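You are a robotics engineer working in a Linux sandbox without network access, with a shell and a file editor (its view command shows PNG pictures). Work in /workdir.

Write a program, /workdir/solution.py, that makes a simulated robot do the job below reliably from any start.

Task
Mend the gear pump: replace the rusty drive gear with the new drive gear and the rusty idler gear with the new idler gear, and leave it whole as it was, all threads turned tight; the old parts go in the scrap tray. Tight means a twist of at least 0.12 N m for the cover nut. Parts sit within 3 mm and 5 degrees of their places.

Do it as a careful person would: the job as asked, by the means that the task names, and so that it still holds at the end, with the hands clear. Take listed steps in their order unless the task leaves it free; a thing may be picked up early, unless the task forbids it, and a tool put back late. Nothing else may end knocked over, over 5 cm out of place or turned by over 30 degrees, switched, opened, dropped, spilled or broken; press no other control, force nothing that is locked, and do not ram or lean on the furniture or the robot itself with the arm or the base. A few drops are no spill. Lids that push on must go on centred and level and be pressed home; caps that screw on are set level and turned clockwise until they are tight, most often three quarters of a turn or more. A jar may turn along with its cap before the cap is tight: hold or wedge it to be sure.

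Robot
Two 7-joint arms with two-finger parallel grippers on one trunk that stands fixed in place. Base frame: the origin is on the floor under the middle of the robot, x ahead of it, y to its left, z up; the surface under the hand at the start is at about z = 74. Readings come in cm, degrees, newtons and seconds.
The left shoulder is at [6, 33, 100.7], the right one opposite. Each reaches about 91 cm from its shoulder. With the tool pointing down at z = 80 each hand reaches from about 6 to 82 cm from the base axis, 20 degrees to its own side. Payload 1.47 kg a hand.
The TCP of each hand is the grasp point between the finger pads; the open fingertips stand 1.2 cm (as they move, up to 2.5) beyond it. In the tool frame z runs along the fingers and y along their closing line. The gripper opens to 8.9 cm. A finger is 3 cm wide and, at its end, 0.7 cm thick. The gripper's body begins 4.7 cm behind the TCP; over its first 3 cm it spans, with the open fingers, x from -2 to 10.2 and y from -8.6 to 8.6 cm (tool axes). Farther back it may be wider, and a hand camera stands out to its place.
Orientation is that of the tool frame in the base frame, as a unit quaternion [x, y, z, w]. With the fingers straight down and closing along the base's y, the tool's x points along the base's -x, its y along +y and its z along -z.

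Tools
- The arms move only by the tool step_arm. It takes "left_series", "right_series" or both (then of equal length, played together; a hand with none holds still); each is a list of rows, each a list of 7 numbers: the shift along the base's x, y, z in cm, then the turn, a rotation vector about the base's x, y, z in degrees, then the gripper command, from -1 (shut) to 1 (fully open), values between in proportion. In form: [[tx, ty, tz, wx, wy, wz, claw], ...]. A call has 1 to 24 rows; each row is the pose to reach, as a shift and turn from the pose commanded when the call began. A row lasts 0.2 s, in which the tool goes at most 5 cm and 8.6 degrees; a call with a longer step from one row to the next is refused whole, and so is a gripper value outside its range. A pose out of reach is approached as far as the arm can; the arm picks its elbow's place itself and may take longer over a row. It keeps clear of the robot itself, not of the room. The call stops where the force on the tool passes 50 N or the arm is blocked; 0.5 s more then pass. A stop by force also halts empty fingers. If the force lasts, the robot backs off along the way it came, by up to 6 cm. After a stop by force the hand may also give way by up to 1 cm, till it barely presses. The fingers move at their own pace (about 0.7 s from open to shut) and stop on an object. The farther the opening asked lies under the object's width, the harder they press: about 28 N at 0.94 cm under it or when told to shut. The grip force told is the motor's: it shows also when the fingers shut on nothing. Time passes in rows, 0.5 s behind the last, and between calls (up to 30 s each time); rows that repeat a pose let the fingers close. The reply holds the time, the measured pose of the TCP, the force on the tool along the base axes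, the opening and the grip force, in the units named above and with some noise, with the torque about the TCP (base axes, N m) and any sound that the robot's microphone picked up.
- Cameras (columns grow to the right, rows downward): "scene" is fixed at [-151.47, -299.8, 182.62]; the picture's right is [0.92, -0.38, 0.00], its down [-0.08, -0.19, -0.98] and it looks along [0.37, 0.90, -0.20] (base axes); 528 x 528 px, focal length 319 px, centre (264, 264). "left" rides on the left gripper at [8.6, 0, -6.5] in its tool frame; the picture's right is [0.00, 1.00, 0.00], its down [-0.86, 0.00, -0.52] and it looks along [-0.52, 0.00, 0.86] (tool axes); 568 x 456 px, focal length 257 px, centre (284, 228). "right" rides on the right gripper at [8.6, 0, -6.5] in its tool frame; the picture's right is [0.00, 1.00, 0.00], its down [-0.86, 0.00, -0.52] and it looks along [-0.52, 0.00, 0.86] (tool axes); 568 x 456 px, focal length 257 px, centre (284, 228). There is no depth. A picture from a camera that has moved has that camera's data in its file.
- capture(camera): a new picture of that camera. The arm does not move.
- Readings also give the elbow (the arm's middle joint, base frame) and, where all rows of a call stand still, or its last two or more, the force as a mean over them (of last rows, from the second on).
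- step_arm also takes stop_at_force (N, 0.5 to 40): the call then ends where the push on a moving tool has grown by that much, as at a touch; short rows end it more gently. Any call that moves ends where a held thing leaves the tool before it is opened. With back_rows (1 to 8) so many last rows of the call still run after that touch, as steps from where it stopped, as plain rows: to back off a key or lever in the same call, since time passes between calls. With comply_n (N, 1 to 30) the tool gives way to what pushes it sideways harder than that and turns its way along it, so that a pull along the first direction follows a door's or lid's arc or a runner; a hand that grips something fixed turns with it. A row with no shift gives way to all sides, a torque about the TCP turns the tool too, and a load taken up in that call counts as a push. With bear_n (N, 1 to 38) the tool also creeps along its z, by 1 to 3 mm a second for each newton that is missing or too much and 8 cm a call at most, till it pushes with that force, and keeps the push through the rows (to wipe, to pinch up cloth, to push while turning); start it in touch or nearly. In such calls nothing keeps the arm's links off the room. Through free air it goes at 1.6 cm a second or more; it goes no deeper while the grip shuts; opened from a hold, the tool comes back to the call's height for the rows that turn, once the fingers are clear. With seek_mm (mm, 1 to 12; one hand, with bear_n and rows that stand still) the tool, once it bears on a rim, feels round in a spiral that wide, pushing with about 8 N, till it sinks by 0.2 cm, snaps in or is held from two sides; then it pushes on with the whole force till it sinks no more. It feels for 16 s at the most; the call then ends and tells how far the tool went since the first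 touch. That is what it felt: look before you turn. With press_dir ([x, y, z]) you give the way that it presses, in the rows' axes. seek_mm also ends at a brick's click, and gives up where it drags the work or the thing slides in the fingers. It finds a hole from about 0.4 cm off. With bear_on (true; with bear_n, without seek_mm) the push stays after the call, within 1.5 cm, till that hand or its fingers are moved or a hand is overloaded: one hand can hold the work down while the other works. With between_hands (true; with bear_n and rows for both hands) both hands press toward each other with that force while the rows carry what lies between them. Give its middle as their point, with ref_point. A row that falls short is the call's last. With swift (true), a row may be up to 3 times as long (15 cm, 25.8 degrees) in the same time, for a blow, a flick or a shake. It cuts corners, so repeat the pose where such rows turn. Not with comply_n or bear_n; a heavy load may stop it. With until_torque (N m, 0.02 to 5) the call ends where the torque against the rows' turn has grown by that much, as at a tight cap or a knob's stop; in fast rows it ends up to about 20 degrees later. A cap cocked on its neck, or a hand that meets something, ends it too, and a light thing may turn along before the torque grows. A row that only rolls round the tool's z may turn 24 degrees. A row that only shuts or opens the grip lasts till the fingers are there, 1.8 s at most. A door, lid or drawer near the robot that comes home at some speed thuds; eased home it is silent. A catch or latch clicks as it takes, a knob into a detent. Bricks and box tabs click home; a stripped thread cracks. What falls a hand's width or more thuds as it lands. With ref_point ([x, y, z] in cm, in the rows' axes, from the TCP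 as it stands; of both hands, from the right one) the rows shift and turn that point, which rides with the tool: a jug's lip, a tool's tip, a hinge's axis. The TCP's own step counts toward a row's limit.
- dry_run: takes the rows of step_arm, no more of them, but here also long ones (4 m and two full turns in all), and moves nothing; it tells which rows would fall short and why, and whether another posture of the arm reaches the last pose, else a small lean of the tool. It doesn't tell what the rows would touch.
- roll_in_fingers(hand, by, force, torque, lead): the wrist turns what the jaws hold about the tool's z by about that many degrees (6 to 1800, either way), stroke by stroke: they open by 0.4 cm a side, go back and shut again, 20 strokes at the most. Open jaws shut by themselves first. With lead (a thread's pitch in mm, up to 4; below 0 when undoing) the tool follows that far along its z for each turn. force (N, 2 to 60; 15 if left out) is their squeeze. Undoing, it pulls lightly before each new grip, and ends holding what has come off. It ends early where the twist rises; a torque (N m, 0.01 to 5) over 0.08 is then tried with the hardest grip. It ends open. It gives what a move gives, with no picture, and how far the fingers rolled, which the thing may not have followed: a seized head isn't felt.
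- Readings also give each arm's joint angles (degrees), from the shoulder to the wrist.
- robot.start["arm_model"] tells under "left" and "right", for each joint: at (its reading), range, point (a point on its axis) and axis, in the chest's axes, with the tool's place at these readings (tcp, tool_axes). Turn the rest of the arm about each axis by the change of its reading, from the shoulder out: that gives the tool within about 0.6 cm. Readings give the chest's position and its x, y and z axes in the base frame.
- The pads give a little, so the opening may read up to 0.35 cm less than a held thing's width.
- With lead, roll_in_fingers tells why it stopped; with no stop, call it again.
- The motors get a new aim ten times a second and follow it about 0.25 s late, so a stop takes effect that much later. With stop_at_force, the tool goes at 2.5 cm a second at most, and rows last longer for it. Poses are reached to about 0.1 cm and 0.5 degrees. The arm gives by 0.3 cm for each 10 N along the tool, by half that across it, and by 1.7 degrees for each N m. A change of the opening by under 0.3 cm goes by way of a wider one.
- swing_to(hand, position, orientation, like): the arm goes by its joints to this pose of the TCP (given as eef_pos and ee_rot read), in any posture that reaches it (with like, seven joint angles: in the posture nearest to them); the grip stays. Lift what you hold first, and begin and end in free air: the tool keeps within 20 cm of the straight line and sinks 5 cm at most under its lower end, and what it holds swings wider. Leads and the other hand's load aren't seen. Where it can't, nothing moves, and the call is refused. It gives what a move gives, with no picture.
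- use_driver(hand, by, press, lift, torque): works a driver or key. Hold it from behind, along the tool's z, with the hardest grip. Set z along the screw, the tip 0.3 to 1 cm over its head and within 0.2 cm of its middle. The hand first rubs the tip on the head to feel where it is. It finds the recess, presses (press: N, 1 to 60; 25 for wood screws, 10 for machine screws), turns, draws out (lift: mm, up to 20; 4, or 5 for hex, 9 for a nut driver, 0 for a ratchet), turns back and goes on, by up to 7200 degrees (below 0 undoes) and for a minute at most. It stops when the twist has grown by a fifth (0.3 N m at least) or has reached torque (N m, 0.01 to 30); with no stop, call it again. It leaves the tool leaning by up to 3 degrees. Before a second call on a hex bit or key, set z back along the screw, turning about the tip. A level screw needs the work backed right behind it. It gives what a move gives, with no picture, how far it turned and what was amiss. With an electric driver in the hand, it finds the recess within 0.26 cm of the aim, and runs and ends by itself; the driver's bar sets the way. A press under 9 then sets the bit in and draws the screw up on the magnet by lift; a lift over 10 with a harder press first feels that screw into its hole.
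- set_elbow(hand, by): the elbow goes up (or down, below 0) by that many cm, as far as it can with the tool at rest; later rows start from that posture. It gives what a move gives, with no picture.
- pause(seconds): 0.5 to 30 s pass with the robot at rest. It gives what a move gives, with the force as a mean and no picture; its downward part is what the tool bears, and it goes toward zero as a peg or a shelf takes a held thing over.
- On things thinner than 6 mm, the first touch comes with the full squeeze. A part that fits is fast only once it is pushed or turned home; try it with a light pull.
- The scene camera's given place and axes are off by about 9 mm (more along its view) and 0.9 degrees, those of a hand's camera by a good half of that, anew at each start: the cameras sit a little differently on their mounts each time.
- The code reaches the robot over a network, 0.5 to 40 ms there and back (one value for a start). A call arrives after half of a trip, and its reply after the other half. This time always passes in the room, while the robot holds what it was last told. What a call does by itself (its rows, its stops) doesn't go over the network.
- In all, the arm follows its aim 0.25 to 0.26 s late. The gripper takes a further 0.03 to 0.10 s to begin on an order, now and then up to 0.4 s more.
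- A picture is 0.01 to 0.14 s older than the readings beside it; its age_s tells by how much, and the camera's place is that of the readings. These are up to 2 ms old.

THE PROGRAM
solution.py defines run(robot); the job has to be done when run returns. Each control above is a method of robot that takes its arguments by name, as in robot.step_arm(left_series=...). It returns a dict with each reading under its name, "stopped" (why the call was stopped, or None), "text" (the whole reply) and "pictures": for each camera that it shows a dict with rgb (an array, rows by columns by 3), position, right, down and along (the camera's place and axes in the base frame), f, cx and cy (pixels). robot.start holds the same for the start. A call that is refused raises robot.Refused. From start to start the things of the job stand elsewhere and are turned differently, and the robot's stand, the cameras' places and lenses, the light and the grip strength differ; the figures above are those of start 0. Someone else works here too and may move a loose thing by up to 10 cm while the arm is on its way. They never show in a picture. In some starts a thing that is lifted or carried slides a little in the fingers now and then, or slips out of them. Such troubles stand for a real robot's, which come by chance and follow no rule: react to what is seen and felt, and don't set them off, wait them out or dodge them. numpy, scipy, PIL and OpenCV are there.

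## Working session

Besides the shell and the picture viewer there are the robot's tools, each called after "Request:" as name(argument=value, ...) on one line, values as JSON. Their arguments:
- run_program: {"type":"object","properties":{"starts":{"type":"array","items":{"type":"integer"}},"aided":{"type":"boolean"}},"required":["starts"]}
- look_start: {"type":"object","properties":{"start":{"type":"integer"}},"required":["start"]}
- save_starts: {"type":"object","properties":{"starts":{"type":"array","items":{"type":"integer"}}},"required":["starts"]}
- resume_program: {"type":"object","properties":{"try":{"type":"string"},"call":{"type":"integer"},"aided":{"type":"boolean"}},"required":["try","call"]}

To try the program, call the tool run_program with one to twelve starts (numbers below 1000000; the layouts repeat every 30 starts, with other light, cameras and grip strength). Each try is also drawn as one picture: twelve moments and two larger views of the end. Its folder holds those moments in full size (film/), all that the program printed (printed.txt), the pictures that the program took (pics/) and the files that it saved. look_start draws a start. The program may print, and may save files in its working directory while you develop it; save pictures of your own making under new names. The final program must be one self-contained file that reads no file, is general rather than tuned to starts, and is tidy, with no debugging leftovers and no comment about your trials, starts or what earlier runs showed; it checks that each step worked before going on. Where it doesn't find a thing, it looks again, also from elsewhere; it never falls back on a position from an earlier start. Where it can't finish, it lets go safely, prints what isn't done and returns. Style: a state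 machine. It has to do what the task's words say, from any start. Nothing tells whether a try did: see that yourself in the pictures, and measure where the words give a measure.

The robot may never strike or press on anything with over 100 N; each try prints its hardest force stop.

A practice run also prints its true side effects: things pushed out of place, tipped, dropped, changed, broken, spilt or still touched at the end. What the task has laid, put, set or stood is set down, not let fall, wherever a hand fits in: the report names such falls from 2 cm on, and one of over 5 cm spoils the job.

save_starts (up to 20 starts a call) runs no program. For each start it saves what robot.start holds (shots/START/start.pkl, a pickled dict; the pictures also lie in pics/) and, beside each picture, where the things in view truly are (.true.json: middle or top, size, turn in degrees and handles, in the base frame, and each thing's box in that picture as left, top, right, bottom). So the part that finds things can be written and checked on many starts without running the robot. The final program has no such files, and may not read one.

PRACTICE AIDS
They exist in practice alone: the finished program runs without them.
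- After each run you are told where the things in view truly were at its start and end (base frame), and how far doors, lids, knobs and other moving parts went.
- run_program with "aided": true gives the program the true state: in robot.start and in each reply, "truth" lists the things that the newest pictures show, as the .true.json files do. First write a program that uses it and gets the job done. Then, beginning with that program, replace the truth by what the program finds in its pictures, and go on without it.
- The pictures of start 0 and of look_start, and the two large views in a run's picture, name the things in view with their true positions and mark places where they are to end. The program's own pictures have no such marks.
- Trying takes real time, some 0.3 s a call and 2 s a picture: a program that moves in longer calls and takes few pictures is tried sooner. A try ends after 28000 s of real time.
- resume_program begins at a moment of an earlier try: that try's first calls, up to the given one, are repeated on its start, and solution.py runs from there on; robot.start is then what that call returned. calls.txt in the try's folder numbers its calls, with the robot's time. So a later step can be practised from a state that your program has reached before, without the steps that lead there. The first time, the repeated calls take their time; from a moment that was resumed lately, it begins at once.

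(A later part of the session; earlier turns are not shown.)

```bash
cd /workdir/dev; wc -l p*.py dbg.py; cat p0_head.py p1_models.py p2_vision.py
```

```text
   83 p0_head.py
  220 p1_models.py
  224 p2_vision.py
  200 p3_find.py
  260 p4_hand.py
  166 p5_scene.py
  580 p6_job.py
  106 dbg.py
 1839 total
"""Mend the gear pump: swap both rusty gears for the new ones and close it up again.

Lengths are in cm, angles in degrees, forces in newtons. A pose is a 4 x 4 matrix.
"""
from collections import namedtuple
from functools import cached_property, lru_cache

import cv2
import numpy as np
from scipy import ndimage
from scipy.optimize import least_squares
from scipy.spatial.transform import Rotation

# ------------------------------------------------------------------ geometry

X, Y, Z = np.eye(3)


def unit(v):
    v = np.asarray(v, float)
    return v / np.maximum(np.linalg.norm(v, axis=-1, keepdims=True), 1e-9)


def rot(vector):
    return Rotation.from_rotvec(vector, degrees=True).as_matrix()


def rotvec(matrix):
    return Rotation.from_matrix(matrix[:3, :3]).as_rotvec(degrees=True)


def pose(place=(0, 0, 0), turn=np.eye(3)):
    out = np.eye(4)
    out[:3, :3], out[:3, 3] = turn, place
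    return out


def inv(p):
    return pose(-p[:3, :3].T @ p[:3, 3], p[:3, :3].T)


def apply(p, points):
    return np.asarray(points, float) @ p[:3, :3].T + p[:3, 3]


def shifted(p, by):
    return pose(p[:3, 3] + by, p[:3, :3])


def nudged(p, step):
    """Shift and turn a pose about its own origin, along the axes of its parent frame."""
    return pose(p[:3, 3] + step[:3], rot(step[3:6]) @ p[:3, :3])


def spun(p, angle):
    """Turn a pose about its own z axis."""
    return p @ pose(turn=rot(Z * angle))


def heading(v):
    return float(np.degrees(np.arctan2(v[1], v[0])))


def compass(angle):
    return np.array([np.cos(np.radians(angle)), np.sin(np.radians(angle)), 0.0])


def angle_between(a, b):
    return float(np.degrees(np.arccos(np.clip(unit(a) @ unit(b), -1, 1))))


def wrap(angle, period=360.0):
    return (angle + period / 2) % period - period / 2


def flat_distance(a, b):
    return float(np.hypot(a[0] - b[0], a[1] - b[1]))


def swing(a, b):
    """The smallest rotation that takes direction a to direction b."""
    return rot(unit(np.cross(a, b)) * angle_between(a, b))


# -------------------------------------------------------------- part models

def circle(radius, x=0.0, y=0.0, corners=36):
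    a = np.linspace(0, 2 * np.pi, corners, endpoint=False)
    return np.c_[x + radius * np.cos(a), y + radius * np.sin(a)]


def rectangle(x0, x1, y0, y1):
    return np.array([[x0, y0], [x1, y0], [x1, y1], [x0, y1]], float)


def hull(*outlines):
    return cv2.convexHull(np.vstack(outlines).astype(np.float32))[:, 0].astype(float)


def outward(outline):
    side = np.roll(outline, -1, 0) - outline
    return unit(np.c_[side[:, 1], -side[:, 0]])


def resample(outline, spacing):
    """Evenly spaced points along a closed outline, with its direction at each."""
    loop = np.vstack([outline, outline[:1]])
    run = np.r_[0, np.cumsum(np.linalg.norm(np.diff(loop, axis=0), axis=1))]
    count = max(8, round(run[-1] / spacing))
    at = (np.arange(count) + 0.5) * run[-1] / count

    def along(s):
        return np.c_[np.interp(s % run[-1], run, loop[:, 0]), np.interp(s % run[-1], run, loop[:, 1])]

    chord = along(at + 0.07) - along(at - 0.07)
    straight = np.linalg.norm(chord, axis=1) > 0.125
    return along(at)[straight], unit(chord)[straight]


class Prism:
    """An outline with holes, drawn out along z. Height zero makes it a painted mark."""
    CELL = 0.02

    def __init__(self, outline, z0, z1, holes=(), spacing=0.25, creased=False, rims=(0, 1)):
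        self.outline, self.z0, self.z1, self.creased, self.spacing = outline, z0, z1, creased, spacing
        self.normals = outward(outline)
        self.envelope = cv2.approxPolyDP(hull(outline).astype(np.float32), 0.04, True)[:, 0].astype(float)
        self.facets = outward(self.envelope)
        rims = [(resample(o, spacing), z) for o in (outline, *holes) for z in {(z0, z1)[k] for k in rims}]
        self.points = np.vstack([np.c_[p, np.full(len(p), z)] for (p, _), z in rims])
        self.tangents = np.vstack([np.c_[t, np.zeros(len(t))] for (_, t), _ in rims])
        self.corner = outline.min(0) - 0.1
        size = np.ceil((outline.max(0) + 0.1 - self.corner) / self.CELL).astype(int)
        filled = np.zeros(size[::-1], np.uint8)
        for shape, value in [(outline, 1)] + [(h, 0) for h in holes]:
            cv2.fillPoly(filled, [np.round((shape - self.corner) / self.CELL).astype(np.int32)], value)
        self.solid = cv2.erode(filled, np.ones((5, 5), np.uint8)) > 0

    @property
    def corners(self):
        return np.array([(x, y, z) for x, y in self.envelope for z in (self.z0, self.z1)])

    def distance(self, points):
        """About how far points lie outside the prism's envelope."""
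        aside = (points[:, :2] @ self.facets.T - (self.facets * self.envelope).sum(1)).max(1)
        above = np.maximum(self.z0 - points[:, 2], points[:, 2] - self.z1)
        return np.hypot(aside.clip(0), above.clip(0)) + np.maximum(aside, above).clip(None, 0)

    def edges(self, eye):
        facing = np.einsum("ij,ij->i", self.normals, eye[:2] - self.outline) > 0
        upright = self.outline if self.creased else self.outline[facing != np.roll(facing, 1)]
        levels = np.arange(self.z0 + 0.15, self.z1 - 0.1, max(self.spacing, 0.25))
        sides = np.c_[np.repeat(upright, len(levels), 0), np.tile(levels, len(upright))]
        return np.vstack([self.points, sides]), np.vstack([self.tangents, np.tile(Z, (len(sides), 1))])

    def hides(self, points, eye):
        hidden = np.zeros(len(points), bool)
        if self.z1 - self.z0 < 0.08:
            return hidden
        ray = eye - points
        ray[np.abs(ray) < 1e-6] = 1e-6
        low = np.r_[self.corner, self.z0 + 0.03]
        high = np.r_[self.outline.max(0), self.z1 - 0.03]
        a, b = (low - points) / ray, (high - points) / ray
        enter = np.minimum(a, b).max(1).clip(0, None)
        leave = np.maximum(a, b).min(1).clip(None, 1)
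        k = np.flatnonzero(enter < leave)
        steps = enter[k, None] + (leave - enter)[k, None] * np.linspace(0.0, 1.0, 24)
        cells = ((points[k, None, :2] + steps[..., None] * ray[k, None, :2] - self.corner) / self.CELL + 0.5)
        cells = cells.astype(int).clip(0, np.array(self.solid.shape[::-1]) - 1)
        hidden[k] = self.solid[cells[..., 1], cells[..., 0]].any(1)
        return hidden


class Model:
    """A rigid part made of prisms. Screens hide edges but show none of their own.

    With elbow_room, edges of different prisms that look closer than so many pixels are left out.
    The hands keep clear of its solids, by an extra margin where its pose is only roughly known.
    """

    def __init__(self, prisms, screens=(), elbow_room=0.0, solids=(), margin=0.0):
        self.prisms, self.screens, self.elbow_room, self.margin = list(prisms), list(screens), elbow_room, margin
        self.solids = list(solids) or [p for p in self.prisms + self.screens if p.z1 > p.z0]
        self.corners = np.vstack([p.corners for p in self.solids])

    def gap(self, points, limit):
        """How near the points come to the part, if that is less than the limit."""
        reach = limit + self.margin
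        near = points[((points > self.corners.min(0) - reach) & (points < self.corners.max(0) + reach)).all(1)]
        return min([reach] + [p.distance(near).min() for p in self.solids if len(near)]) - self.margin

    def hides(self, points, eye):
        return np.any([p.hides(points, eye) for p in self.prisms + self.screens], axis=0)

    def edges(self, eye, focal):
        parts = [p.edges(eye) for p in self.prisms]
        points, tangents = map(np.vstack, zip(*parts))
        seen = ~self.hides(points, eye)
        if self.elbow_room:
            owner = np.concatenate([np.full(len(p), k) for k, (p, _) in enumerate(parts)])[seen]
            rays, runs = unit(points[seen] - eye), tangents[seen]
            gaps = focal * (rays[:, None] - rays[None])
            aside = np.abs(np.einsum("ijk,ik->ij", gaps, unit(np.cross(rays, runs))))
            near = (aside < self.elbow_room) & (np.linalg.norm(gaps, axis=2) < 2 * self.elbow_room)
            seen[seen] = ~(near & (owner[:, None] != owner[None])).any(1)
        return points[seen], tangents[seen]


STUD_Y, BORE_Y = 5.8, 1.8
DECK_Z, STUD_Z = 6.5, 10.3
PLATE_H, COVER_H, NUT_H = 0.8, 1.6, 1.5
LID_Z = DECK_Z + PLATE_H + COVER_H
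NUT_FLATS, PITCH = 1.7, 0.15
SHAFT_R, TEETH_R, TEETH_H, JOURNAL = 0.7, 2.05, 2.0, 2.9
FLANGE_W = 5.6
TRAY_H, TRAY_FLOOR = 3.45, 0.4


def flange(grown=0.0):
    """The outline that the pump's body, wear plate and cover share."""
    return hull(*(circle(r + grown, 0, s * y, 72)
                  for r, y in ((FLANGE_W / 2, BORE_Y), (1.3, STUD_Y)) for s in (1, -1)))


FLANGE = flange()
HEXAGON = circle(NUT_FLATS / np.sqrt(3), corners=6)
STUD_HOLES = [circle(0.63, 0, s * STUD_Y) for s in (1, -1)]
TOOTH = [(1.42, 0.19), (1.62, 0.21), (1.80, 0.19), (1.94, 0.14), (TEETH_R, 0.08)]
TEETH = np.array([(rot(Z * 30 * k) @ [np.sqrt(r * r - w * w), w, 0])[:2] for k in range(12)
                  for r, w in [(r, -w) for r, w in TOOTH] + TOOTH[::-1]])


def gear_model(foot, top, ends=True):
    """The origin is the middle of the teeth; z runs to the end that is up in the pump."""
    shafts = [Prism(circle(SHAFT_R), z0, z1, spacing=0.2, rims=rims)
              for z0, z1, rims in ((0.1 - foot, -TEETH_H / 2, [1]), (TEETH_H / 2, top - 0.1, [0]))]
    tips = [Prism(circle(SHAFT_R - 0.05), z, z, spacing=0.2) for z in (0.05 - foot, top - 0.05) if ends]
    return Model([Prism(TEETH, -TEETH_H / 2, TEETH_H / 2, spacing=0.2), *shafts, *tips])


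def pump_model():
    """The closed pump. The origin is on the bench, and y runs from the idler to the drive gear."""
    marks = [circle(0.48, x, y) for x in (-4.1, 4.1) for y in (-7.59, 7.59)]
    marks += [circle(0.76, -4.01, 2.07), rectangle(-4.73, -3.48, 3.13, 6.6)]
    return Model([Prism(rectangle(-4.92, 4.92, -8.46, 8.46), 0, 0, spacing=0.5),
                  Prism(rectangle(-5, 5, -8.49, 8.49), 0.92, 0.92, spacing=0.7),
                  *(Prism(m, 1.02, 1.02, spacing=0.3) for m in marks),
                  Prism(FLANGE, 1.0, 1.0, spacing=0.5),
                  Prism(flange(-0.04), LID_Z - 0.09, LID_Z - 0.09, spacing=0.4),
                  Prism(circle(1.02, 0, BORE_Y), LID_Z + 0.5, LID_Z + 0.5)],
                 [Prism(rectangle(-4.92, 4.92, -8.46, 8.46), 0, 0.92), Prism(flange(-0.03), 1.0, LID_Z - 0.1),
                  Prism(rectangle(-4.2, 4.2, -1.1, 1.1), 4.3, 6.45),
                  Prism(circle(0.8, 0, BORE_Y), LID_Z, LID_Z + 2.3),
                  *(Prism(circle(1.1, 0, s * STUD_Y), LID_Z, LID_Z + NUT_H) for s in (1, -1))], elbow_room=3.0)


def body_model():
    """The pump without its loose parts."""
    pockets = [circle(2.2, 0, s * BORE_Y) for s in (1, -1)]
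    return Model([Prism(FLANGE, DECK_Z - TEETH_H, DECK_Z, pockets)],
                 [Prism(FLANGE, 1.0, DECK_Z - TEETH_H), Prism(rectangle(-5, 5, -8.5, 8.5), 0, 1.0),
                  Prism(rectangle(-4.2, 4.2, -1.1, 1.1), 4.3, 6.45),
                  *(Prism(circle(0.5, 0, s * STUD_Y), DECK_Z, STUD_Z) for s in (1, -1))])


def leaflet_model():
    """The leaflet's board, with x running up from the middle of its lower edge."""
    panels = [rectangle(x0, x1, y, y + 10.1) for x0, x1 in ((0.85, 14.0), (14.0, 27.3))
              for y in (-20.2, -10.1, 0.0, 10.1)]
    marks = panels[::2] + [rectangle(4.0, 9.3, -19.8, -10.7), rectangle(0.1, 29.7, -21, 21)]
    return Model([Prism(m, 0, 0, spacing=0.8) for m in marks],
                 solids=[Prism(marks[-1], -5, 0), Prism(rectangle(2.5, 20, -21, 21), -17.5, -5)], margin=0.8)


def tray_model():
    rim = hull(*(circle(1.0, x, y) for x in (-5.45, 5.45) for y in (-7.9, 7.9)))
    walls = [rectangle(x, x + 0.4, -9, 9) for x in (-6.5, 6.1)] + [rectangle(-6.5, 6.5, y, y + 0.4) for y in (-9, 8.6)]
    return Model([Prism(rim, TRAY_H, TRAY_H, spacing=0.5), Prism(rim, 0, 0, spacing=1.0)],
                 [Prism(w, 0, TRAY_H - 0.05) for w in walls] + [Prism(rim, 0, TRAY_FLOOR)], margin=0.1)


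GEAR_TOP = {"drive": 5.6, "idler": 2.9}
GEAR_FOOT = TEETH_H / 2 + JOURNAL
MODELS = {
    "pump": pump_model(),
    "body": body_model(),
    "drive": gear_model(GEAR_FOOT, GEAR_TOP["drive"]),
    "idler": gear_model(GEAR_FOOT, GEAR_TOP["idler"]),
    "gear": gear_model(GEAR_TOP["idler"], GEAR_TOP["idler"], ends=False),
    "tray": tray_model(),
    "rack": Model([Prism(rectangle(-2.8, 2.8, -11.35, 11.35), 0, 3.5,
                         [circle(0.8, 0, y) for y in (-8.25, -2.75, 2.75, 8.25)], spacing=0.6, creased=True)],
                  [Prism(rectangle(-1, 1, -13.2, 13.2), 0, 0.4)], margin=0.1),
    "leaflet": leaflet_model(),
    "nut": Model([Prism(0.976 * HEXAGON, 0.035, NUT_H - 0.035, [circle(0.53)], spacing=0.15, creased=True)],
                 solids=[Prism(HEXAGON, 0, NUT_H)]),
    "plate": Model([Prism(FLANGE, 0, PLATE_H, STUD_HOLES + [circle(0.83, 0, s * BORE_Y) for s in (1, -1)])]),
    "cover": Model([Prism(FLANGE, 0, COVER_H, STUD_HOLES),
                    Prism(circle(1.05, 0, BORE_Y), COVER_H + 0.5, COVER_H + 0.5, spacing=0.15),
                    Prism(circle(1.03, 0, -BORE_Y), COVER_H + 0.1, COVER_H + 0.1)]),
}


# ------------------------------------------------------------------- vision

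CAMERA = pose((8.64, -0.03, -6.52), np.array([[0, 1, 0], [-0.856, 0, -0.517], [-0.517, 0, 0.856]]).T)
CAMERA[:3, :3] = rot(rotvec(CAMERA))


def fingertip(opening):
    """How far the fingertips stand beyond the tool's grasp point."""
    return float(np.interp(opening, [0, 2, 4, 5, 6, 7, 8, 8.9], [2.47, 2.5, 2.41, 2.29, 2.11, 1.88, 1.58, 1.24]))


def sample(image, uv):
    uv = np.asarray(uv, np.float32)
    flat = uv.reshape(-1, 2)
    padded = np.zeros((-(-max(len(flat), 1) // 256) * 256, 2), np.float32)
    padded[:len(flat)] = flat
    out = cv2.remap(image, padded.reshape(-1, 256, 2), None, cv2.INTER_LINEAR, borderMode=cv2.BORDER_REPLICATE)
    return out.reshape(-1, *image.shape[2:])[:len(flat)].reshape(*uv.shape[:-1], *image.shape[2:])


class Mount:
    """How a hand camera truly sits, relative to the place that the robot reports for it."""

    def __init__(self):
        self.error = np.eye(4)
        self.known = False


class View:
    """One picture of a hand camera."""
    BINS = 8

    def __init__(self, picture, mount, opening):
        self.rgb = np.ascontiguousarray(picture["rgb"])
        self.smooth = cv2.GaussianBlur(self.rgb.astype(np.float32), (0, 0), 0.7)
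        self.focal = picture["f"]
        self.centre = np.array([picture["cx"], picture["cy"]]) - 0.5
        axes = np.array([picture["right"], picture["down"], picture["along"]]).T
        self.reported = pose(picture["position"], rot(rotvec(axes)))
        self.tool = self.reported @ inv(CAMERA)
        self.mount, self.opening = mount, opening
        self.open_sky = self._beside_fingers()
        self._responses = {}
        red, green, blue = np.moveaxis(np.log(cv2.GaussianBlur(self.smooth, (0, 0), 0.8) + 8), 2, 0)
        self.warmth, self.purple = red - blue, red + blue - 2 * green
        self.smooth *= 160 / max(np.percentile(self.smooth[..., 1][self.open_sky > 0], 70), 60)

    @property
    def camera(self):
        return self.reported @ self.mount.error

    def pixels(self, points):
        """Where points given in the camera's frame lie in the picture."""
        return self.focal * points[..., :2] / np.maximum(points[..., 2:], 0.5) + self.centre

    def project(self, points):
        return self.pixels(apply(inv(self.camera), points))

    def cast(self, uv, level):
        """Where the rays through pixels meet a level plane."""
        uv = np.asarray(uv, float)
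        rays = np.concatenate([(uv - self.centre) / self.focal, np.ones((*uv.shape[:-1], 1))], -1)
        rays = rays @ self.camera[:3, :3].T
        eye = self.camera[:3, 3]
        return eye + rays * (level - eye[2]) / np.minimum(rays[..., 2:], -0.05)

    def usable(self, uv):
        return sample(self.open_sky, uv) > 0

    def _beside_fingers(self):
        mask = np.full(self.rgb.shape[:2], 255, np.uint8)
        to_camera = inv(CAMERA @ self.mount.error)
        for block in finger_blocks(self.opening):
            corners = self.pixels(apply(to_camera, block))
            cv2.fillConvexPoly(mask, np.round(hull(corners)).astype(np.int32), 0)
        mask[[0, -1]], mask[:, [0, -1]], mask[-14:] = 0, 0, 0
        margin = 7 if self.mount.known else 21
        return (cv2.erode(mask, np.ones((margin, margin), np.uint8)) > 0).astype(np.uint8)

    @cached_property
    def wood(self):
        """The pixels that have the colour of the bench top."""
        likely = (self.open_sky > 0) & (self.warmth > 0.35) & (np.abs(self.purple) < 0.3)
        if not likely.any():
            return likely
        warmth, purple = np.median(self.warmth[likely]), np.median(self.purple[likely])
        like = (self.warmth > 0.7 * warmth) & (np.abs(self.purple - purple * self.warmth / warmth) < 0.16)
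        return like & (self.open_sky > 0)

    @cached_property
    def plain(self):
        """The pixels of bench-top colour that lie on no edge."""
        shade = cv2.GaussianBlur(np.log(self.smooth + 20), (0, 0), 0.9)
        slope = np.dstack([cv2.Sobel(shade, cv2.CV_32F, *d, scale=0.125) for d in ((1, 0), (0, 1))])
        return self.wood & (np.linalg.norm(slope, axis=2) < 0.07)

    def covered(self, things, margin):
        """The pixels that lie on or near these things."""
        mask = np.zeros(self.rgb.shape[:2], np.uint8)
        for model, where in things:
            for solid in model.solids:
                uv = self.project(apply(where, solid.corners))
                cv2.fillConvexPoly(mask, np.round(hull(uv)).astype(np.int32), 1)
        return cv2.dilate(mask, np.ones((2 * margin + 1, 2 * margin + 1), np.uint8)) > 0

    def responses(self, blur):
        """For each edge direction, how much a pixel looks like it lies on such an edge (0 on average)."""
        if blur not in self._responses:
            gx, gy = (cv2.Sobel(self.smooth, cv2.CV_32F, *d, scale=0.125) for d in ((1, 0), (0, 1)))
            xx, yy, xy = (gx * gx).sum(2), (gy * gy).sum(2), (gx * gy).sum(2)
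            twice = np.arctan2(2 * xy, xx - yy)
            strength = np.sqrt(xx + yy)
            strength = strength ** 2 / (strength ** 2 + 7.0 ** 2) * self.open_sky
            maps = []
            for k in range(self.BINS):
                agree = np.cos(twice - 2 * np.pi * k / self.BINS)
                maps.append(cv2.GaussianBlur((strength * agree).astype(np.float32), (0, 0), blur))
            self._responses[blur] = np.stack(maps)
        return self._responses[blur]

    def outline(self, model, placed, others=()):
        """The model's visible edge points, with their pixels and the edge's normal there."""
        to_camera = inv(self.camera) @ placed
        points, tangents = model.edges(inv(to_camera)[:3, 3], self.focal)
        seen = apply(to_camera, points)[:, 2] > 2
        for other, where in others:
            local = inv(where) @ placed
            seen &= ~other.hides(apply(local, points), apply(inv(where), self.camera[:3, 3]))
        uv = self.pixels(apply(to_camera, points))
        run = unit(self.pixels(apply(to_camera, points + 0.01 * tangents)) - uv)
        return points[seen], uv[seen], np.c_[-run[seen, 1], run[seen, 0]]

    def nearest_edges(self, uv, normals, reach):
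        """Along each normal, the offset of the best edge within reach, and its quality from 0 to 1."""
        s = np.arange(-reach - 1.0, reach + 1.01, 0.5)
        across = np.c_[-normals[:, 1], normals[:, 0]]
        line = uv[:, None] + s[None, :, None] * normals[:, None]
        left, middle, right = (sample(self.smooth, line + k * across[:, None]) for k in (-1, 0, 1))
        profile = (left + middle + right) / 3
        slope = np.linalg.norm(profile[:, 2:] - profile[:, :-2], axis=2)
        skew = np.linalg.norm(right - left, axis=2)[:, 2:-2] / 2
        before, here, after = slope[:, :-2], slope[:, 1:-1], slope[:, 2:]
        quality = here ** 2 / (here ** 2 + 6.0 ** 2 + 4 * skew ** 2) * ((here >= before) & (here > after))
        worth = quality * here ** 0.25 * np.exp(-0.5 * (s[2:-2] / (0.7 * reach)) ** 2)
        k, best = np.arange(len(uv)), worth.argmax(1)
        bend = np.minimum(before[k, best] - 2 * here[k, best] + after[k, best], -1e-6)
        offset = s[2:-2][best] + (0.25 * (before[k, best] - after[k, best]) / bend).clip(-0.25, 0.25)
        return offset, quality[k, best] * self.usable(uv) * self.usable(uv + offset[:, None] * normals)


def finger_blocks(opening):
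    """Convex blocks that enclose each finger and its links, in the tool's frame."""
    gap, tip = opening / 2, fingertip(opening)
    sections = [[(gap, gap + 0.6, 1.1, tip), (gap, gap + 0.65, 1.5, tip - 0.7), (gap, gap + 0.7, 1.5, tip - 5.6)],
                [(gap + 0.5, gap + 1.15, 1.2, tip - 1.7), (gap + 0.5, gap + 1.3, 1.2, tip - 5.6)],
                [(gap + 0.7, gap + 1.8, 1.4, tip - 4.5), (gap + 0.5, gap + 2.2, 1.4, tip - 5.6),
                 (1.2 + 0.33 * gap, 0.45 * gap + 5.6, 1.4, -6.5)]]
    return [np.array([(sx * x, side * y, z) for y0, y1, x, z in section for y in (y0, y1) for sx in (1, -1)])
            for section in sections for side in (1, -1)]


def adjust(model, views, place, slack, reaches, others=(), first=0.0):
    """Find the numbers q for which the model at place(q, view) lies on the pictures' edges.

    slack tells how far each number may be from 0. Returns q and the share of edges that agree.
    """
    slack = np.asarray(slack, float)
    q = np.zeros(len(slack)) + first
    steps = np.diag(np.minimum(slack, 1.0) * 1e-3)
    for reach in reaches:
        matches = []
        for view in views:
            points, uv, normals = view.outline(model, place(q, view), others)
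            offset, quality = view.nearest_edges(uv, normals, reach)
            k = quality > 0.15
            matches.append((view, points[k], uv[k] + offset[k, None] * normals[k], normals[k], quality[k]))

        def misses(at):
            return np.concatenate([((v.pixels(apply(inv(v.camera) @ place(at, v), p)) - goal) * n).sum(1)
                                   for v, p, goal, n, _ in matches])

        quality = np.concatenate([m[4] for m in matches])
        miss = misses(q)
        slopes = np.stack([(misses(q + d) - miss) / d.sum() for d in steps], 1)
        change = np.zeros(len(q))
        for _ in range(4):
            weight = quality / (1 + ((miss + slopes @ change) / (0.3 * reach)) ** 2) ** 2
            normal = slopes.T @ (slopes * weight[:, None]) + np.diag(slack ** -2.0)
            change = -np.linalg.solve(normal, slopes.T @ (weight * miss) + q / slack ** 2)
        q = q + change
    return q, agreement(model, views, lambda view: place(q, view), others)


def agreement(model, views, place, others=()):
    """The share of the model's visible edges that the pictures confirm."""
    good, count = 0.0, 0.0
    for view in views:
        _, uv, normals = view.outline(model, place(view), others)
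        offset, quality = view.nearest_edges(uv, normals, 2.0)
        good += (quality * np.exp(-0.5 * (offset / 0.9) ** 2)).sum()
        count += view.usable(uv).sum() + 0.1 * len(uv)
    return good / max(count, 20.0)


FREE = (1.0, 1.0, 1.0, 10.0, 10.0, 10.0)
LEVEL = (1.0, 1.0, 0.02, 0.05, 0.05, 10.0)
SEATED = (0.03, 0.03, 0.5, 0.3, 0.3, 10.0)


def fit(model, views, start, slack=FREE, reaches=(4, 3, 2, 2, 1.5), others=(), held=False):
    """Refine a part's pose: in the base frame, or in the tool's frame if it is held."""
    def place(q, view):
        return view.tool @ nudged(start, q) if held else nudged(start, q)

    q, score = adjust(model, views, place, slack, reaches, others)
    return nudged(start, q), score



def best_fit(model, views, starts, slack, others=(), held=False):
    """The best of the fits from several starts, with a slight preference for the first."""
    found = [fit(model, views, start, slack, (3, 2, 2, 1.5), others, held) for start in starts]
    return max(found, key=lambda f: f[1] + 0.02 * (f is found[0]))
```

```bash
cd /workdir/dev; cat p3_find.py p4_hand.py
```

```text
# ----------------------------------------------------------- finding things

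def search(model, views, starts, radius, step, blur, others=(), plane=(X, Y)):
    """Slide the model over a grid round each start pose; the best pose for each, best first."""
    span = np.arange(-round(radius / step), round(radius / step) + 1) * step
    grid = np.array([(x, y) for x in span for y in span if np.hypot(x, y) <= radius + 1e-6]) @ np.array(plane)
    found = []
    for start in starts:
        total = np.zeros(len(grid))
        for view in views:
            points, _, normals = view.outline(model, start, others)
            thin = slice(None, None, 1 + len(points) // 160)
            to_camera = inv(view.camera)
            local = apply(to_camera @ start, points[thin]).astype(np.float32)
            uv = view.pixels(local + (grid @ to_camera[:3, :3].T).astype(np.float32)[:, None])
            maps = view.responses(blur)
            u, v = (np.rint(uv[..., k]).clip(0, maps.shape[2 - k] - 1).astype(int) for k in (0, 1))
            bins = np.rint(np.arctan2(normals[thin, 1], normals[thin, 0]) / np.pi * view.BINS).astype(int)
            total += maps[bins % view.BINS, v, u].sum(1) * thin.step / np.sqrt(len(points) + 20)
        found.append((total.max(), shifted(start, grid[total.argmax()])))
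    return [p for _, p in sorted(found, key=lambda f: -f[0])]


def home_in(model, views, starts, radius, slack=LEVEL):
    """Search a large thing coarsely, then finely; returns its pose and the agreement."""
    found = []
    for rough in search(model, views, starts, radius, 0.8, 3.5)[:3]:
        near = [nudged(rough, np.r_[0, 0, 0, Z * a]) for a in (-6, -3, 0, 3, 6)]
        found.append(fit(model, views, search(model, views, near, 1.5, 0.3, 2.0)[0], slack, (6, 4, 3, 2, 2)))
    return max(found, key=lambda f: f[1])


def find_pump(view, level):
    """Poses for the pump, from green patches that have bench round them, each with a score."""
    green = cv2.morphologyEx(((view.purple < -0.2) & ~view.wood & (view.open_sky > 0)).astype(np.uint8),
                             cv2.MORPH_OPEN, np.ones((2, 2)))
    _, _, stats, middles = cv2.connectedComponentsWithStats(green)
    ring = np.c_[circle(11.0), np.zeros(36)]
    found, tried = [], []
    for k in 1 + np.argsort(-stats[1:, cv2.CC_STAT_AREA])[:30]:
        spot = view.cast(middles[k], level + 3.5) - Z * 3.5
        among_wood = sample(view.wood.astype(np.uint8), view.project(spot + ring)).mean()
        if among_wood > 0.35 and len(tried) < 4 and all(flat_distance(spot, s) > 4 for s in tried):
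            tried.append(spot)
            starts = [pose(spot + Z * z, rot(Z * yaw)) for yaw in range(0, 360, 15) for z in (-0.6, 0.6)]
            where, score = home_in(MODELS["pump"], [view], starts, 6.5, (1, 1, 0.5, 0.5, 0.5, 10))
            found.append((pose(np.r_[where[:2, 3], level], rot(Z * heading(where[:3, 0]))), score))
    return found


def find_fixture(name, views, centre, radius):
    """Find the tray, the rack or the leaflet; returns its pose and the agreement."""
    yaws, tilt = (range(-42, 43, 6), -63) if name == "leaflet" else (range(-90, 90, 9), 0)
    return home_in(MODELS[name], views, [pose(centre, rot(Z * yaw) @ rot(Y * tilt)) for yaw in yaws], radius)


BENCH_X, BENCH_Y = np.arange(20, 95, 0.5), np.arange(-55, 55, 0.5)


def bench_grid(level):
    return np.stack([*np.meshgrid(BENCH_X, BENCH_Y, indexing="ij"), np.full((len(BENCH_X), len(BENCH_Y)), level)], -1)


def bench_cells(points):
    cells = np.rint((points[..., :2] - (BENCH_X[0], BENCH_Y[0])) / 0.5).astype(int)
    return cells.clip(0, (len(BENCH_X) - 1, len(BENCH_Y) - 1))


def bare_bench(views, level):
    """For each cell of the bench grid, how far the pictures show bare wood all round it."""
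    grid = bench_grid(level)
    bare = np.any([sample(ndimage.binary_erosion(v.wood, iterations=2).astype(np.uint8), v.project(grid))
                   for v in views], axis=0)
    return 0.5 * ndimage.distance_transform_edt(np.pad(bare, 1))[1:-1, 1:-1]


def strangers(views, known, level):
    """Spots on the bench where a small thing shows that isn't one of the known ones, plainest first."""
    grid, masks = bench_grid(level), []
    for view in views:
        sees = (view.open_sky > 0) & ~view.covered(known, 3)
        odd = cv2.morphologyEx((sees & ~view.plain).astype(np.uint8), cv2.MORPH_OPEN, np.ones((2, 2)))
        _, labels, stats, middles = cv2.connectedComponentsWithStats(odd)
        scale = np.linalg.norm(view.cast(middles, level + 3) - view.camera[:3, 3], axis=1) / view.focal
        small = (stats[:, 2:4].max(1) * scale < 18) & (scale < 0.25)
        sees &= (odd == 0) | small[labels]
        masks.append(np.dstack([sees & (odd > 0), sees]).astype(np.float32))
    strength = np.zeros(grid.shape[:2])
    for height in (1.0, 2.2, 3.6, 4.8):
        total = sum(sample(m, v.project(grid + Z * height)) for v, m in zip(views, masks))
        odd, seen = np.moveaxis(cv2.GaussianBlur(total, (0, 0), 1.8), 2, 0)
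        strength = np.maximum(strength, odd / (seen + 1.5))
    regions, _ = ndimage.label(bare_bench(views, level) > 1.0)
    cells = np.argwhere(regions == 1 + np.bincount(regions.ravel(), minlength=2)[1:].argmax())
    strength *= cv2.fillConvexPoly(np.zeros(regions.shape, np.uint8), hull(cells[:, ::-1]).astype(np.int32), 1)
    peaks = np.argwhere((strength == ndimage.maximum_filter(strength, 13)) & (strength > 0.15))
    spots = []
    for i, j in sorted(peaks, key=lambda p: -strength[tuple(p)]):
        if all(flat_distance(grid[i, j], s) > 3 for s in spots):
            spots.append(grid[i, j])
    return spots


def resting(model, turn, spot):
    """The pose of a part so turned that rests on the level of the spot."""
    return pose(spot - Z * (model.corners @ turn[2]).min(), turn)


def evidence(model, views, placed, others):
    """How much more the pictures confirm of a part's edges than chance would."""
    total = 0.0
    for view in views:
        _, uv, normals = view.outline(model, placed, others)
        offset, quality = view.nearest_edges(uv, normals, 2.5)
        total += (quality * np.exp(-0.5 * (offset / 1.3) ** 2) - 0.3 * view.usable(uv)).sum()
    return total


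def settle(model, views, rough, spins, others):
    """Refine a roughly known pose in any attitude; returns the pose and the agreement."""
    near = [nudged(spun(rough, spin), np.r_[0, 0, 0, Z * a]) for a in (-5, 0, 5) for spin in spins]
    return fit(model, views, search(model, views, near, 0.6, 0.15, 1.3, others)[0], others=others)


def find_gear(views, spot, radius, others):
    """Search a gear near a spot, standing, leaning or lying; returns its kind, its pose and the agreement."""
    core = MODELS["gear"]
    standing = [pose(spot + Z * GEAR_FOOT, rot(Z * phase)) for phase in range(0, 30, 6)]
    lying = [pose(spot + Z * height, rot(Z * yaw) @ rot(Y * tilt) @ rot(Z * 15))
             for tilt, height, end in ((58, 2.2, 360), (73, 2.2, 360), (90, 2.0, 180)) for yaw in range(0, end, 15)]
    found = [fit(core, views, p, LEVEL, others=others) for p in search(core, views, standing, radius, 0.2, 1.3)[:2]]
    found += [settle(core, views, p, (-10, 0, 10), others) for p in search(core, views, lying, radius, 0.3, 1.6)[:8]]
    best = max(found, key=lambda f: f[1])[0]
    stands = best[2, 2] > 0.99
    ways = []
    for kind in GEAR_TOP:
        for start in [best] if stands else [best, best @ pose(turn=rot(Y * 180))]:
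            place, score = fit(MODELS[kind], views, start, LEVEL if stands else FREE, (2, 2, 1.5), others)
            sunk = max(0.0, spot[2] - 0.3 - apply(place, MODELS[kind].corners)[:, 2].min())
            ways.append((evidence(MODELS[kind], views, place, others) - 100 * sunk, kind, place, score))
    return max(ways, key=lambda way: way[0])[1:]


def looks_rusty(views, gear):
    """Whether the gear at this pose is redder than the bench, as rust is and bright steel isn't."""
    body = apply(gear, [(x, y, z) for x, y in circle(0.5, corners=8) for z in (-2, -0.7, 0, 0.7, 2)])
    redness = [sample(view.purple, uv)[view.usable(uv)] - np.median(view.purple[view.wood])
               for view in views for uv in [view.project(body)]]
    return np.median(np.concatenate(redness)) > 0.18


def find_nut(views, spot, radius, others):
    """Search a nut near a spot, upright or on its side; returns its pose and the agreement."""
    model = MODELS["nut"]
    upright = [pose(spot, rot(Z * yaw)) for yaw in range(0, 60, 10)]
    on_side = [resting(model, rot(Z * yaw) @ rot(X * 90), spot) for yaw in range(0, 180, 10)]
    starts = [p for ways in (upright, on_side) for p in search(model, views, ways, radius, 0.15, 1.3, others)[:3]]
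    return max((fit(model, views, p, LEVEL, others=others) for p in starts), key=lambda f: f[1])


def find_flat(model, views, spot, radius, others):
    """Search the plate or the cover near a spot, lying flat or propped up; returns its pose and the agreement."""
    rough = search(model, views, [pose(spot, rot(Z * yaw)) for yaw in range(0, 360, 8)], radius, 0.6, 3.0, others)
    found = [home_in(model, views, [p], 0.8) for p in rough[:6]]
    best = max(found, key=lambda f: f[1])
    return best if best[1] > 0.45 else max(best, find_cocked(model, views, rough[:2], others), key=lambda f: f[1])


def find_cocked(model, views, places, others):
    """Search a part that lies tilted over one of these poses; returns its pose and the agreement."""
    tilts = [np.zeros(3)] + [compass(toward) * tilt for tilt in (10, 22) for toward in range(0, 360, 45)]
    starts = [nudged(place, np.r_[Z * height, tilt]) for place in places for tilt in tilts for height in range(6)]
    rough = search(model, views, starts, 4.0, 0.35, 2.0, others)[:8]
    return max((settle(model, views, p, (-5, 0, 5), others) for p in rough), key=lambda f: f[1])


def calibrate(views, pump):
    """Work out a camera's mount from pictures of the closed pump; returns the pump's pose and the agreement."""
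    model, mount = MODELS["pump"], views[0].mount
    slack = np.array([0.5, 0.5, 0.8, 1, 1, 1, 1, 1, 0.3, 0.01, 0.01, 5])
    corners = np.array([(x, y, z) for x in (-3, 3) for y in (-7, 7) for z in (0, 8)], float)
    mount.error = np.eye(4)

    def place(q, view):
        return view.camera @ inv(view.camera @ nudged(np.eye(4), q[:6])) @ nudged(pump, q[6:])

    seen = []
    for view in views:
        starts = search(model, [view], [shifted(pump, Z * z) for z in (-1.2, -0.6, 0, 0.6, 1.2)], 2.0, 0.2, 2.0)
        looks, _ = max((fit(model, [view], p, reaches=(6, 4, 3, 2, 2)) for p in starts[:3]), key=lambda f: f[1])
        seen.append(view.project(apply(looks, corners)))

    def misses(q):
        return np.r_[np.ravel([v.project(apply(place(q, v), corners)) - uv for v, uv in zip(views, seen)]), q / slack]

    first = least_squares(misses, np.zeros(12), loss="cauchy").x
    q, score = adjust(model, views, place, slack, (4, 3, 2, 2, 1.5, 1.5), first=first)
    mount.error = nudged(np.eye(4), q[:6])
    return nudged(pump, q[6:]), score

# ------------------------------------------------------------------- motion

DOWN = np.diag([-1.0, 1.0, -1.0])
FULL_OPENING = 8.9
ARM_LENGTH, WRIST_BACK, WRIST_ASIDE = 64.8, 24.7, 7.6
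TWIST_LIMIT, LEAN_LIMIT = 150.0, 64.0
ROW_SHIFT, ROW_TURN, ROW_ROLL = 4.5, 8.0, 23.0


class Trouble(Exception):
    """A step did not work out; the state machine looks again and decides what to do."""


def leaning(toward, angle):
    """The rotation vector that points the fingers so many degrees toward a level direction."""
    return np.cross(unit([toward[0], toward[1], 0.0]), Z) * angle


def backed(tool, distance):
    return shifted(tool, -distance * tool[:3, 2])


def lifted(p, height):
    return shifted(p, Z * height)


def shares(count):
    """The ends of so many equal steps from 0 to 1."""
    count = max(1, int(np.ceil(count - 1e-6)))
    return np.arange(1, count + 1) / count


def difference(goal, p):
    """The shift and turn that take a pose to a goal."""
    return np.r_[goal[:3, 3] - p[:3, 3], rotvec(goal @ inv(p))]


def nearest_on_way(poses, tool):
    way = [nudged(a, difference(b, a) * f) for a, b in zip(poses, poses[1:]) for f in (0, *shares(20))]
    return min(way, key=lambda p: np.linalg.norm(difference(tool, p) * (1, 1, 1, 0.1, 0.1, 0.1)))


@lru_cache(maxsize=None)
def hand_points(opening):
    """Points all over the fingers, the gripper's body, its camera and the wrist, in the tool's frame."""
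    mix = shares(4)[:, None, None, None]
    fingers = [(block[:, None] * mix + block[None] * (1 - mix)).reshape(-1, 3) for block in finger_blocks(opening)]
    span = 6.3 + 0.26 * opening
    body = np.mgrid[-2:2:3j, -span:span:11j, -7.7:-4.7:2j].reshape(3, -1).T
    camera = np.mgrid[3:10.4:6j, -2.6:2.6:4j, -10:-4.7:3j].reshape(3, -1).T
    plug = np.mgrid[-5.6:-3:2j, -1.9:1.9:3j, -11.5:-7.8:2j].reshape(3, -1).T
    wrist = np.array([(x, y, z) for x, y in circle(4.8, corners=16) for z in np.arange(-9, -27, -2.5)])
    points = np.vstack([*fingers, body, camera, plug, wrist])
    return points[np.unique(np.round(points / 0.45), axis=0, return_index=True)[1]]


class Hand:
    """One arm with its gripper and camera.

    Its twist is the roll of the tool from the middle of the wrist's range, where the camera
    points away from the shoulder.
    """

    def __init__(self, robot, side, readings):
        self.robot, self.side, self.readings = robot, side, readings
        self.sign = 1 if side == "left" else -1
        self.shoulder = np.array([6.0, 33.0 * self.sign, 0.0]) + readings["chest position"]
        self.mount = Mount()
        self.aim, self.asked, self.settled = self.tool, self.opening, True
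        self.part, self.grip, self.deliveries = None, None, 0
        self.parked, self.view = False, None

    def read(self, name):
        return np.array(self.readings[f"{self.side}_{name}"], float)

    @property
    def tool(self):
        return pose(self.read("eef_pos"), Rotation.from_quat(self.read("ee_rot")).as_matrix())

    @property
    def opening(self):
        return float(self.read("opening"))

    @property
    def force(self):
        """The force on the tool, as a mean where the last call gave one."""
        return self.read("mean force" if f"{self.side}_mean force" in self.readings else "contact_force")

    def note(self, reply):
        self.readings.update(reply)

    def check_load(self):
        if self.part and self.opening < self.grip.width - 0.6:
            part, self.part = self.part, None
            part.pose, part.where = self.tool @ part.pose, "lost"
            raise Trouble(f"the {part.name} slipped out of the fingers")

    def rest(self):
        if not self.settled:
            self.note(self.robot.pause(seconds=0.5))
            self.settled = True
            self.check_load()

    def look(self):
        self.rest()
        self.view = View(self.robot.capture(camera=self.side)["pictures"][self.side], self.mount, self.opening)
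        return self.view

    def shape(self, opening):
        """Points on the hand and on what it holds, in the tool's frame."""
        if self.part:
            return np.vstack([hand_points(self.grip.width), apply(self.part.pose, self.part.model.corners)])
        return hand_points(round(opening, 1))

    def posed(self, place, twist, lean=(0, 0, 0)):
        """The tool at a place with a twist, leaning from straight down by a level rotation vector."""
        return pose(place, rot(lean) @ rot(Z * (heading(place - self.shoulder) + 180 + twist)) @ DOWN)

    def twist_and_lean(self, tool):
        lean = swing(-Z, tool[:3, 2])
        yaw = heading((lean.T @ tool[:3, :3] @ DOWN)[:, 0])
        return wrap(yaw - 180 - heading(tool[:3, 3] - self.shoulder)), rotvec(lean)

    def spare_reach(self, tool):
        """How much farther the arm could stretch at this pose."""
        axis, out = tool[:3, 2], tool[:3, 3] - WRIST_BACK * tool[:3, 2] - self.shoulder
        return ARM_LENGTH - np.linalg.norm(out - WRIST_ASIDE * unit(out - (out @ axis) * axis))

    def strain(self, *tools):
        """How awkward it is to go from here to these poses; infinite if they are out of reach."""
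        twist, lean = self.twist_and_lean(tools[0])
        spare = min(self.spare_reach(tool) for tool in tools)
        if abs(twist) > TWIST_LIMIT or spare < 0.5 or np.linalg.norm(lean) > LEAN_LIMIT:
            return np.inf
        turn = abs(twist - self.twist_and_lean(self.aim)[0])
        camera_under = max(0.0, -tools[0][2, 0])
        return turn / 300 + (twist / 200) ** 2 + lean @ lean / 40 ** 2 + 3 * camera_under + 0.4 * max(0, 4 - spare)

    def serves(self, place):
        """Whether the hand can work at this pose with its fingers straight down."""
        return flat_distance(place[:3, 3], self.shoulder) < 66

    def path(self, *stations):
        """Poses a row apart along straight lines between stations, with the wrist within its range."""
        poses = []
        for start, goal in zip(stations, stations[1:]):
            (twist, lean0), (twist1, lean1) = self.twist_and_lean(start), self.twist_and_lean(goal)
            turn, shift = twist1 - twist, goal[:3, 3] - start[:3, 3]
            if np.linalg.norm(rotvec(goal @ inv(start))) < 20:
                turn = wrap(turn)

            def at(share, rolled):
                return self.posed(start[:3, 3] + shift * share, twist + rolled, lean0 + (lean1 - lean0) * share)

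            for count in range(len(shares(np.linalg.norm(shift) / ROW_SHIFT)), 99):
                gliding = np.clip(turn, -4.0 * count, 4.0 * count)
                leg = [at(f, gliding * f) for f in (0, *shares(count))]
                if all(np.linalg.norm(rotvec(b @ inv(a))) < ROW_TURN for a, b in zip(leg, leg[1:])):
                    break
            roll, middle = turn - gliding, count // 2
            rolling = [spun(leg[middle], -roll * f) for f in shares(abs(roll) / ROW_ROLL) if roll]
            poses += leg[1:middle + 1] + rolling + [spun(p, -roll) for p in leg[middle + 1:]]
        return poses

    def rows(self, poses, openings=None):
        rows, turn = [], np.zeros(3)
        for p, opening in zip(poses, openings or [self.asked] * len(poses)):
            short = rotvec(p @ inv(self.aim))
            turn = min(short, short - 360 * unit(short), key=lambda t: np.linalg.norm(t - turn))
            claw = np.clip(2 * opening / FULL_OPENING - 1, -1, 1)
            rows.append([float(v) for v in (*(p[:3, 3] - self.aim[:3, 3]), *turn, claw)])
        return rows

    def miss(self, goal):
        return np.linalg.norm(goal[:3, 3] - self.tool[:3, 3]), np.linalg.norm(rotvec(goal @ inv(self.tool)))

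    def send(self, poses, openings=None, **options):
        """Play up to 24 poses as rows; returns why the call was stopped, or None."""
        reply = self.robot.step_arm(**{f"{self.side}_series": self.rows(poses, openings)}, **options)
        self.note(reply)
        self.asked = openings[-1] if openings else self.asked
        off, askew = self.miss(poses[-1])
        astray = reply["stopped"] or off > 0.7 or askew > 3
        if not astray:
            self.aim = poses[-1]
        elif "row's line" in (reply["stopped"] or ""):
            self.aim = nearest_on_way([self.aim, *poses], self.tool)
        else:
            self.aim = self.tool
        self.settled = len(poses) > 2 and all(np.allclose(p, poses[-1]) for p in poses[-3:]) and not astray
        self.parked = False
        self.check_load()
        return reply["stopped"]

    def can_follow(self, poses):
        sparse = poses[::-1][::1 + len(poses) // 24][::-1]
        return "every row is in reach" in self.robot.dry_run(**{f"{self.side}_series": self.rows(sparse)})

    def move(self, *stations):
        """Go along straight lines through free air."""
        poses = self.path(self.aim, *stations)
        while poses:
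            batch, poses = poses[:24], poses[24:]
            stopped = self.send(batch)
            off, askew = self.miss(batch[-1])
            if stopped or off > 0.9 or askew > 4:
                raise Trouble(f"the {self.side} hand fell {off:.1f} cm and {askew:.0f} degrees short ({stopped})")

    def raise_elbow(self):
        """Bring the elbow back up if it has swung out sideways."""
        _, lift, swivel = np.sin(np.radians(self.read("joint angles")[:3]))
        if abs(lift * swivel) > 0.3:
            self.note(self.robot.set_elbow(hand=self.side, by=15))
            self.check_load()

    def untangle(self, goal):
        """Go to a pose high in free air by the joints, into the plain elbow-up posture."""
        like = [-self.sign * heading(goal[:3, 3] - self.shoulder), 15, 0, 100, 0, 70,
                self.sign * self.twist_and_lean(goal)[0]]
        try:
            self.note(self.robot.swing_to(hand=self.side, position=goal[:3, 3].tolist(), like=[float(j) for j in like],
                                          orientation=Rotation.from_matrix(goal[:3, :3]).as_quat().tolist()))
        except self.robot.Refused:
            return self.move(goal)
        self.aim = goal if self.miss(goal)[0] < 0.7 else self.tool
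        self.settled = self.parked = False
        self.check_load()

    def feel(self, goal, force, pace=0.3):
        """Go slowly to a pose, pace cm a row; returns whether something was touched on the way."""
        step = difference(goal, self.aim)
        count = max(np.linalg.norm(step[:3]) / pace, np.linalg.norm(step[3:]) / ROW_TURN)
        poses = [nudged(self.aim, step * f) for f in shares(count)]
        return any(self.send(poses[k:k + 24], stop_at_force=force) for k in range(0, len(poses), 24))

    def seek(self, force):
        """Press the held part down and feel round until it sinks."""
        self.send([self.aim] * 2, bear_n=force, seek_mm=4, press_dir=[0, 0, -1])
        self.aim = self.tool

    def set_fingers(self, opening):
        self.send([self.aim] * 2, [opening] * 2)

    def take(self, part, grip, lying):
        """Shut the fingers on a part that lies at a pose."""
        self.set_fingers(0.0)
        if abs(self.opening - grip.width) > 0.35:
            found = self.opening
            self.set_fingers(grip.clear)
            raise Trouble(f"the fingers shut to {found:.1f} cm on the {part.name}, not to {grip.width:.1f}")
        left_free_by_pads = difference(inv(self.tool) @ lying, inv(grip.tool)) * (1, 0, 1, 0, 1, 0)
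        part.pose, part.where = nudged(inv(grip.tool), left_free_by_pads), "hand"
        self.part, self.grip, self.deliveries = part, grip, 0

    def release(self, where):
        part, self.part = self.part, None
        part.pose, part.where = self.tool @ part.pose, where
        self.set_fingers(self.grip.clear)
```

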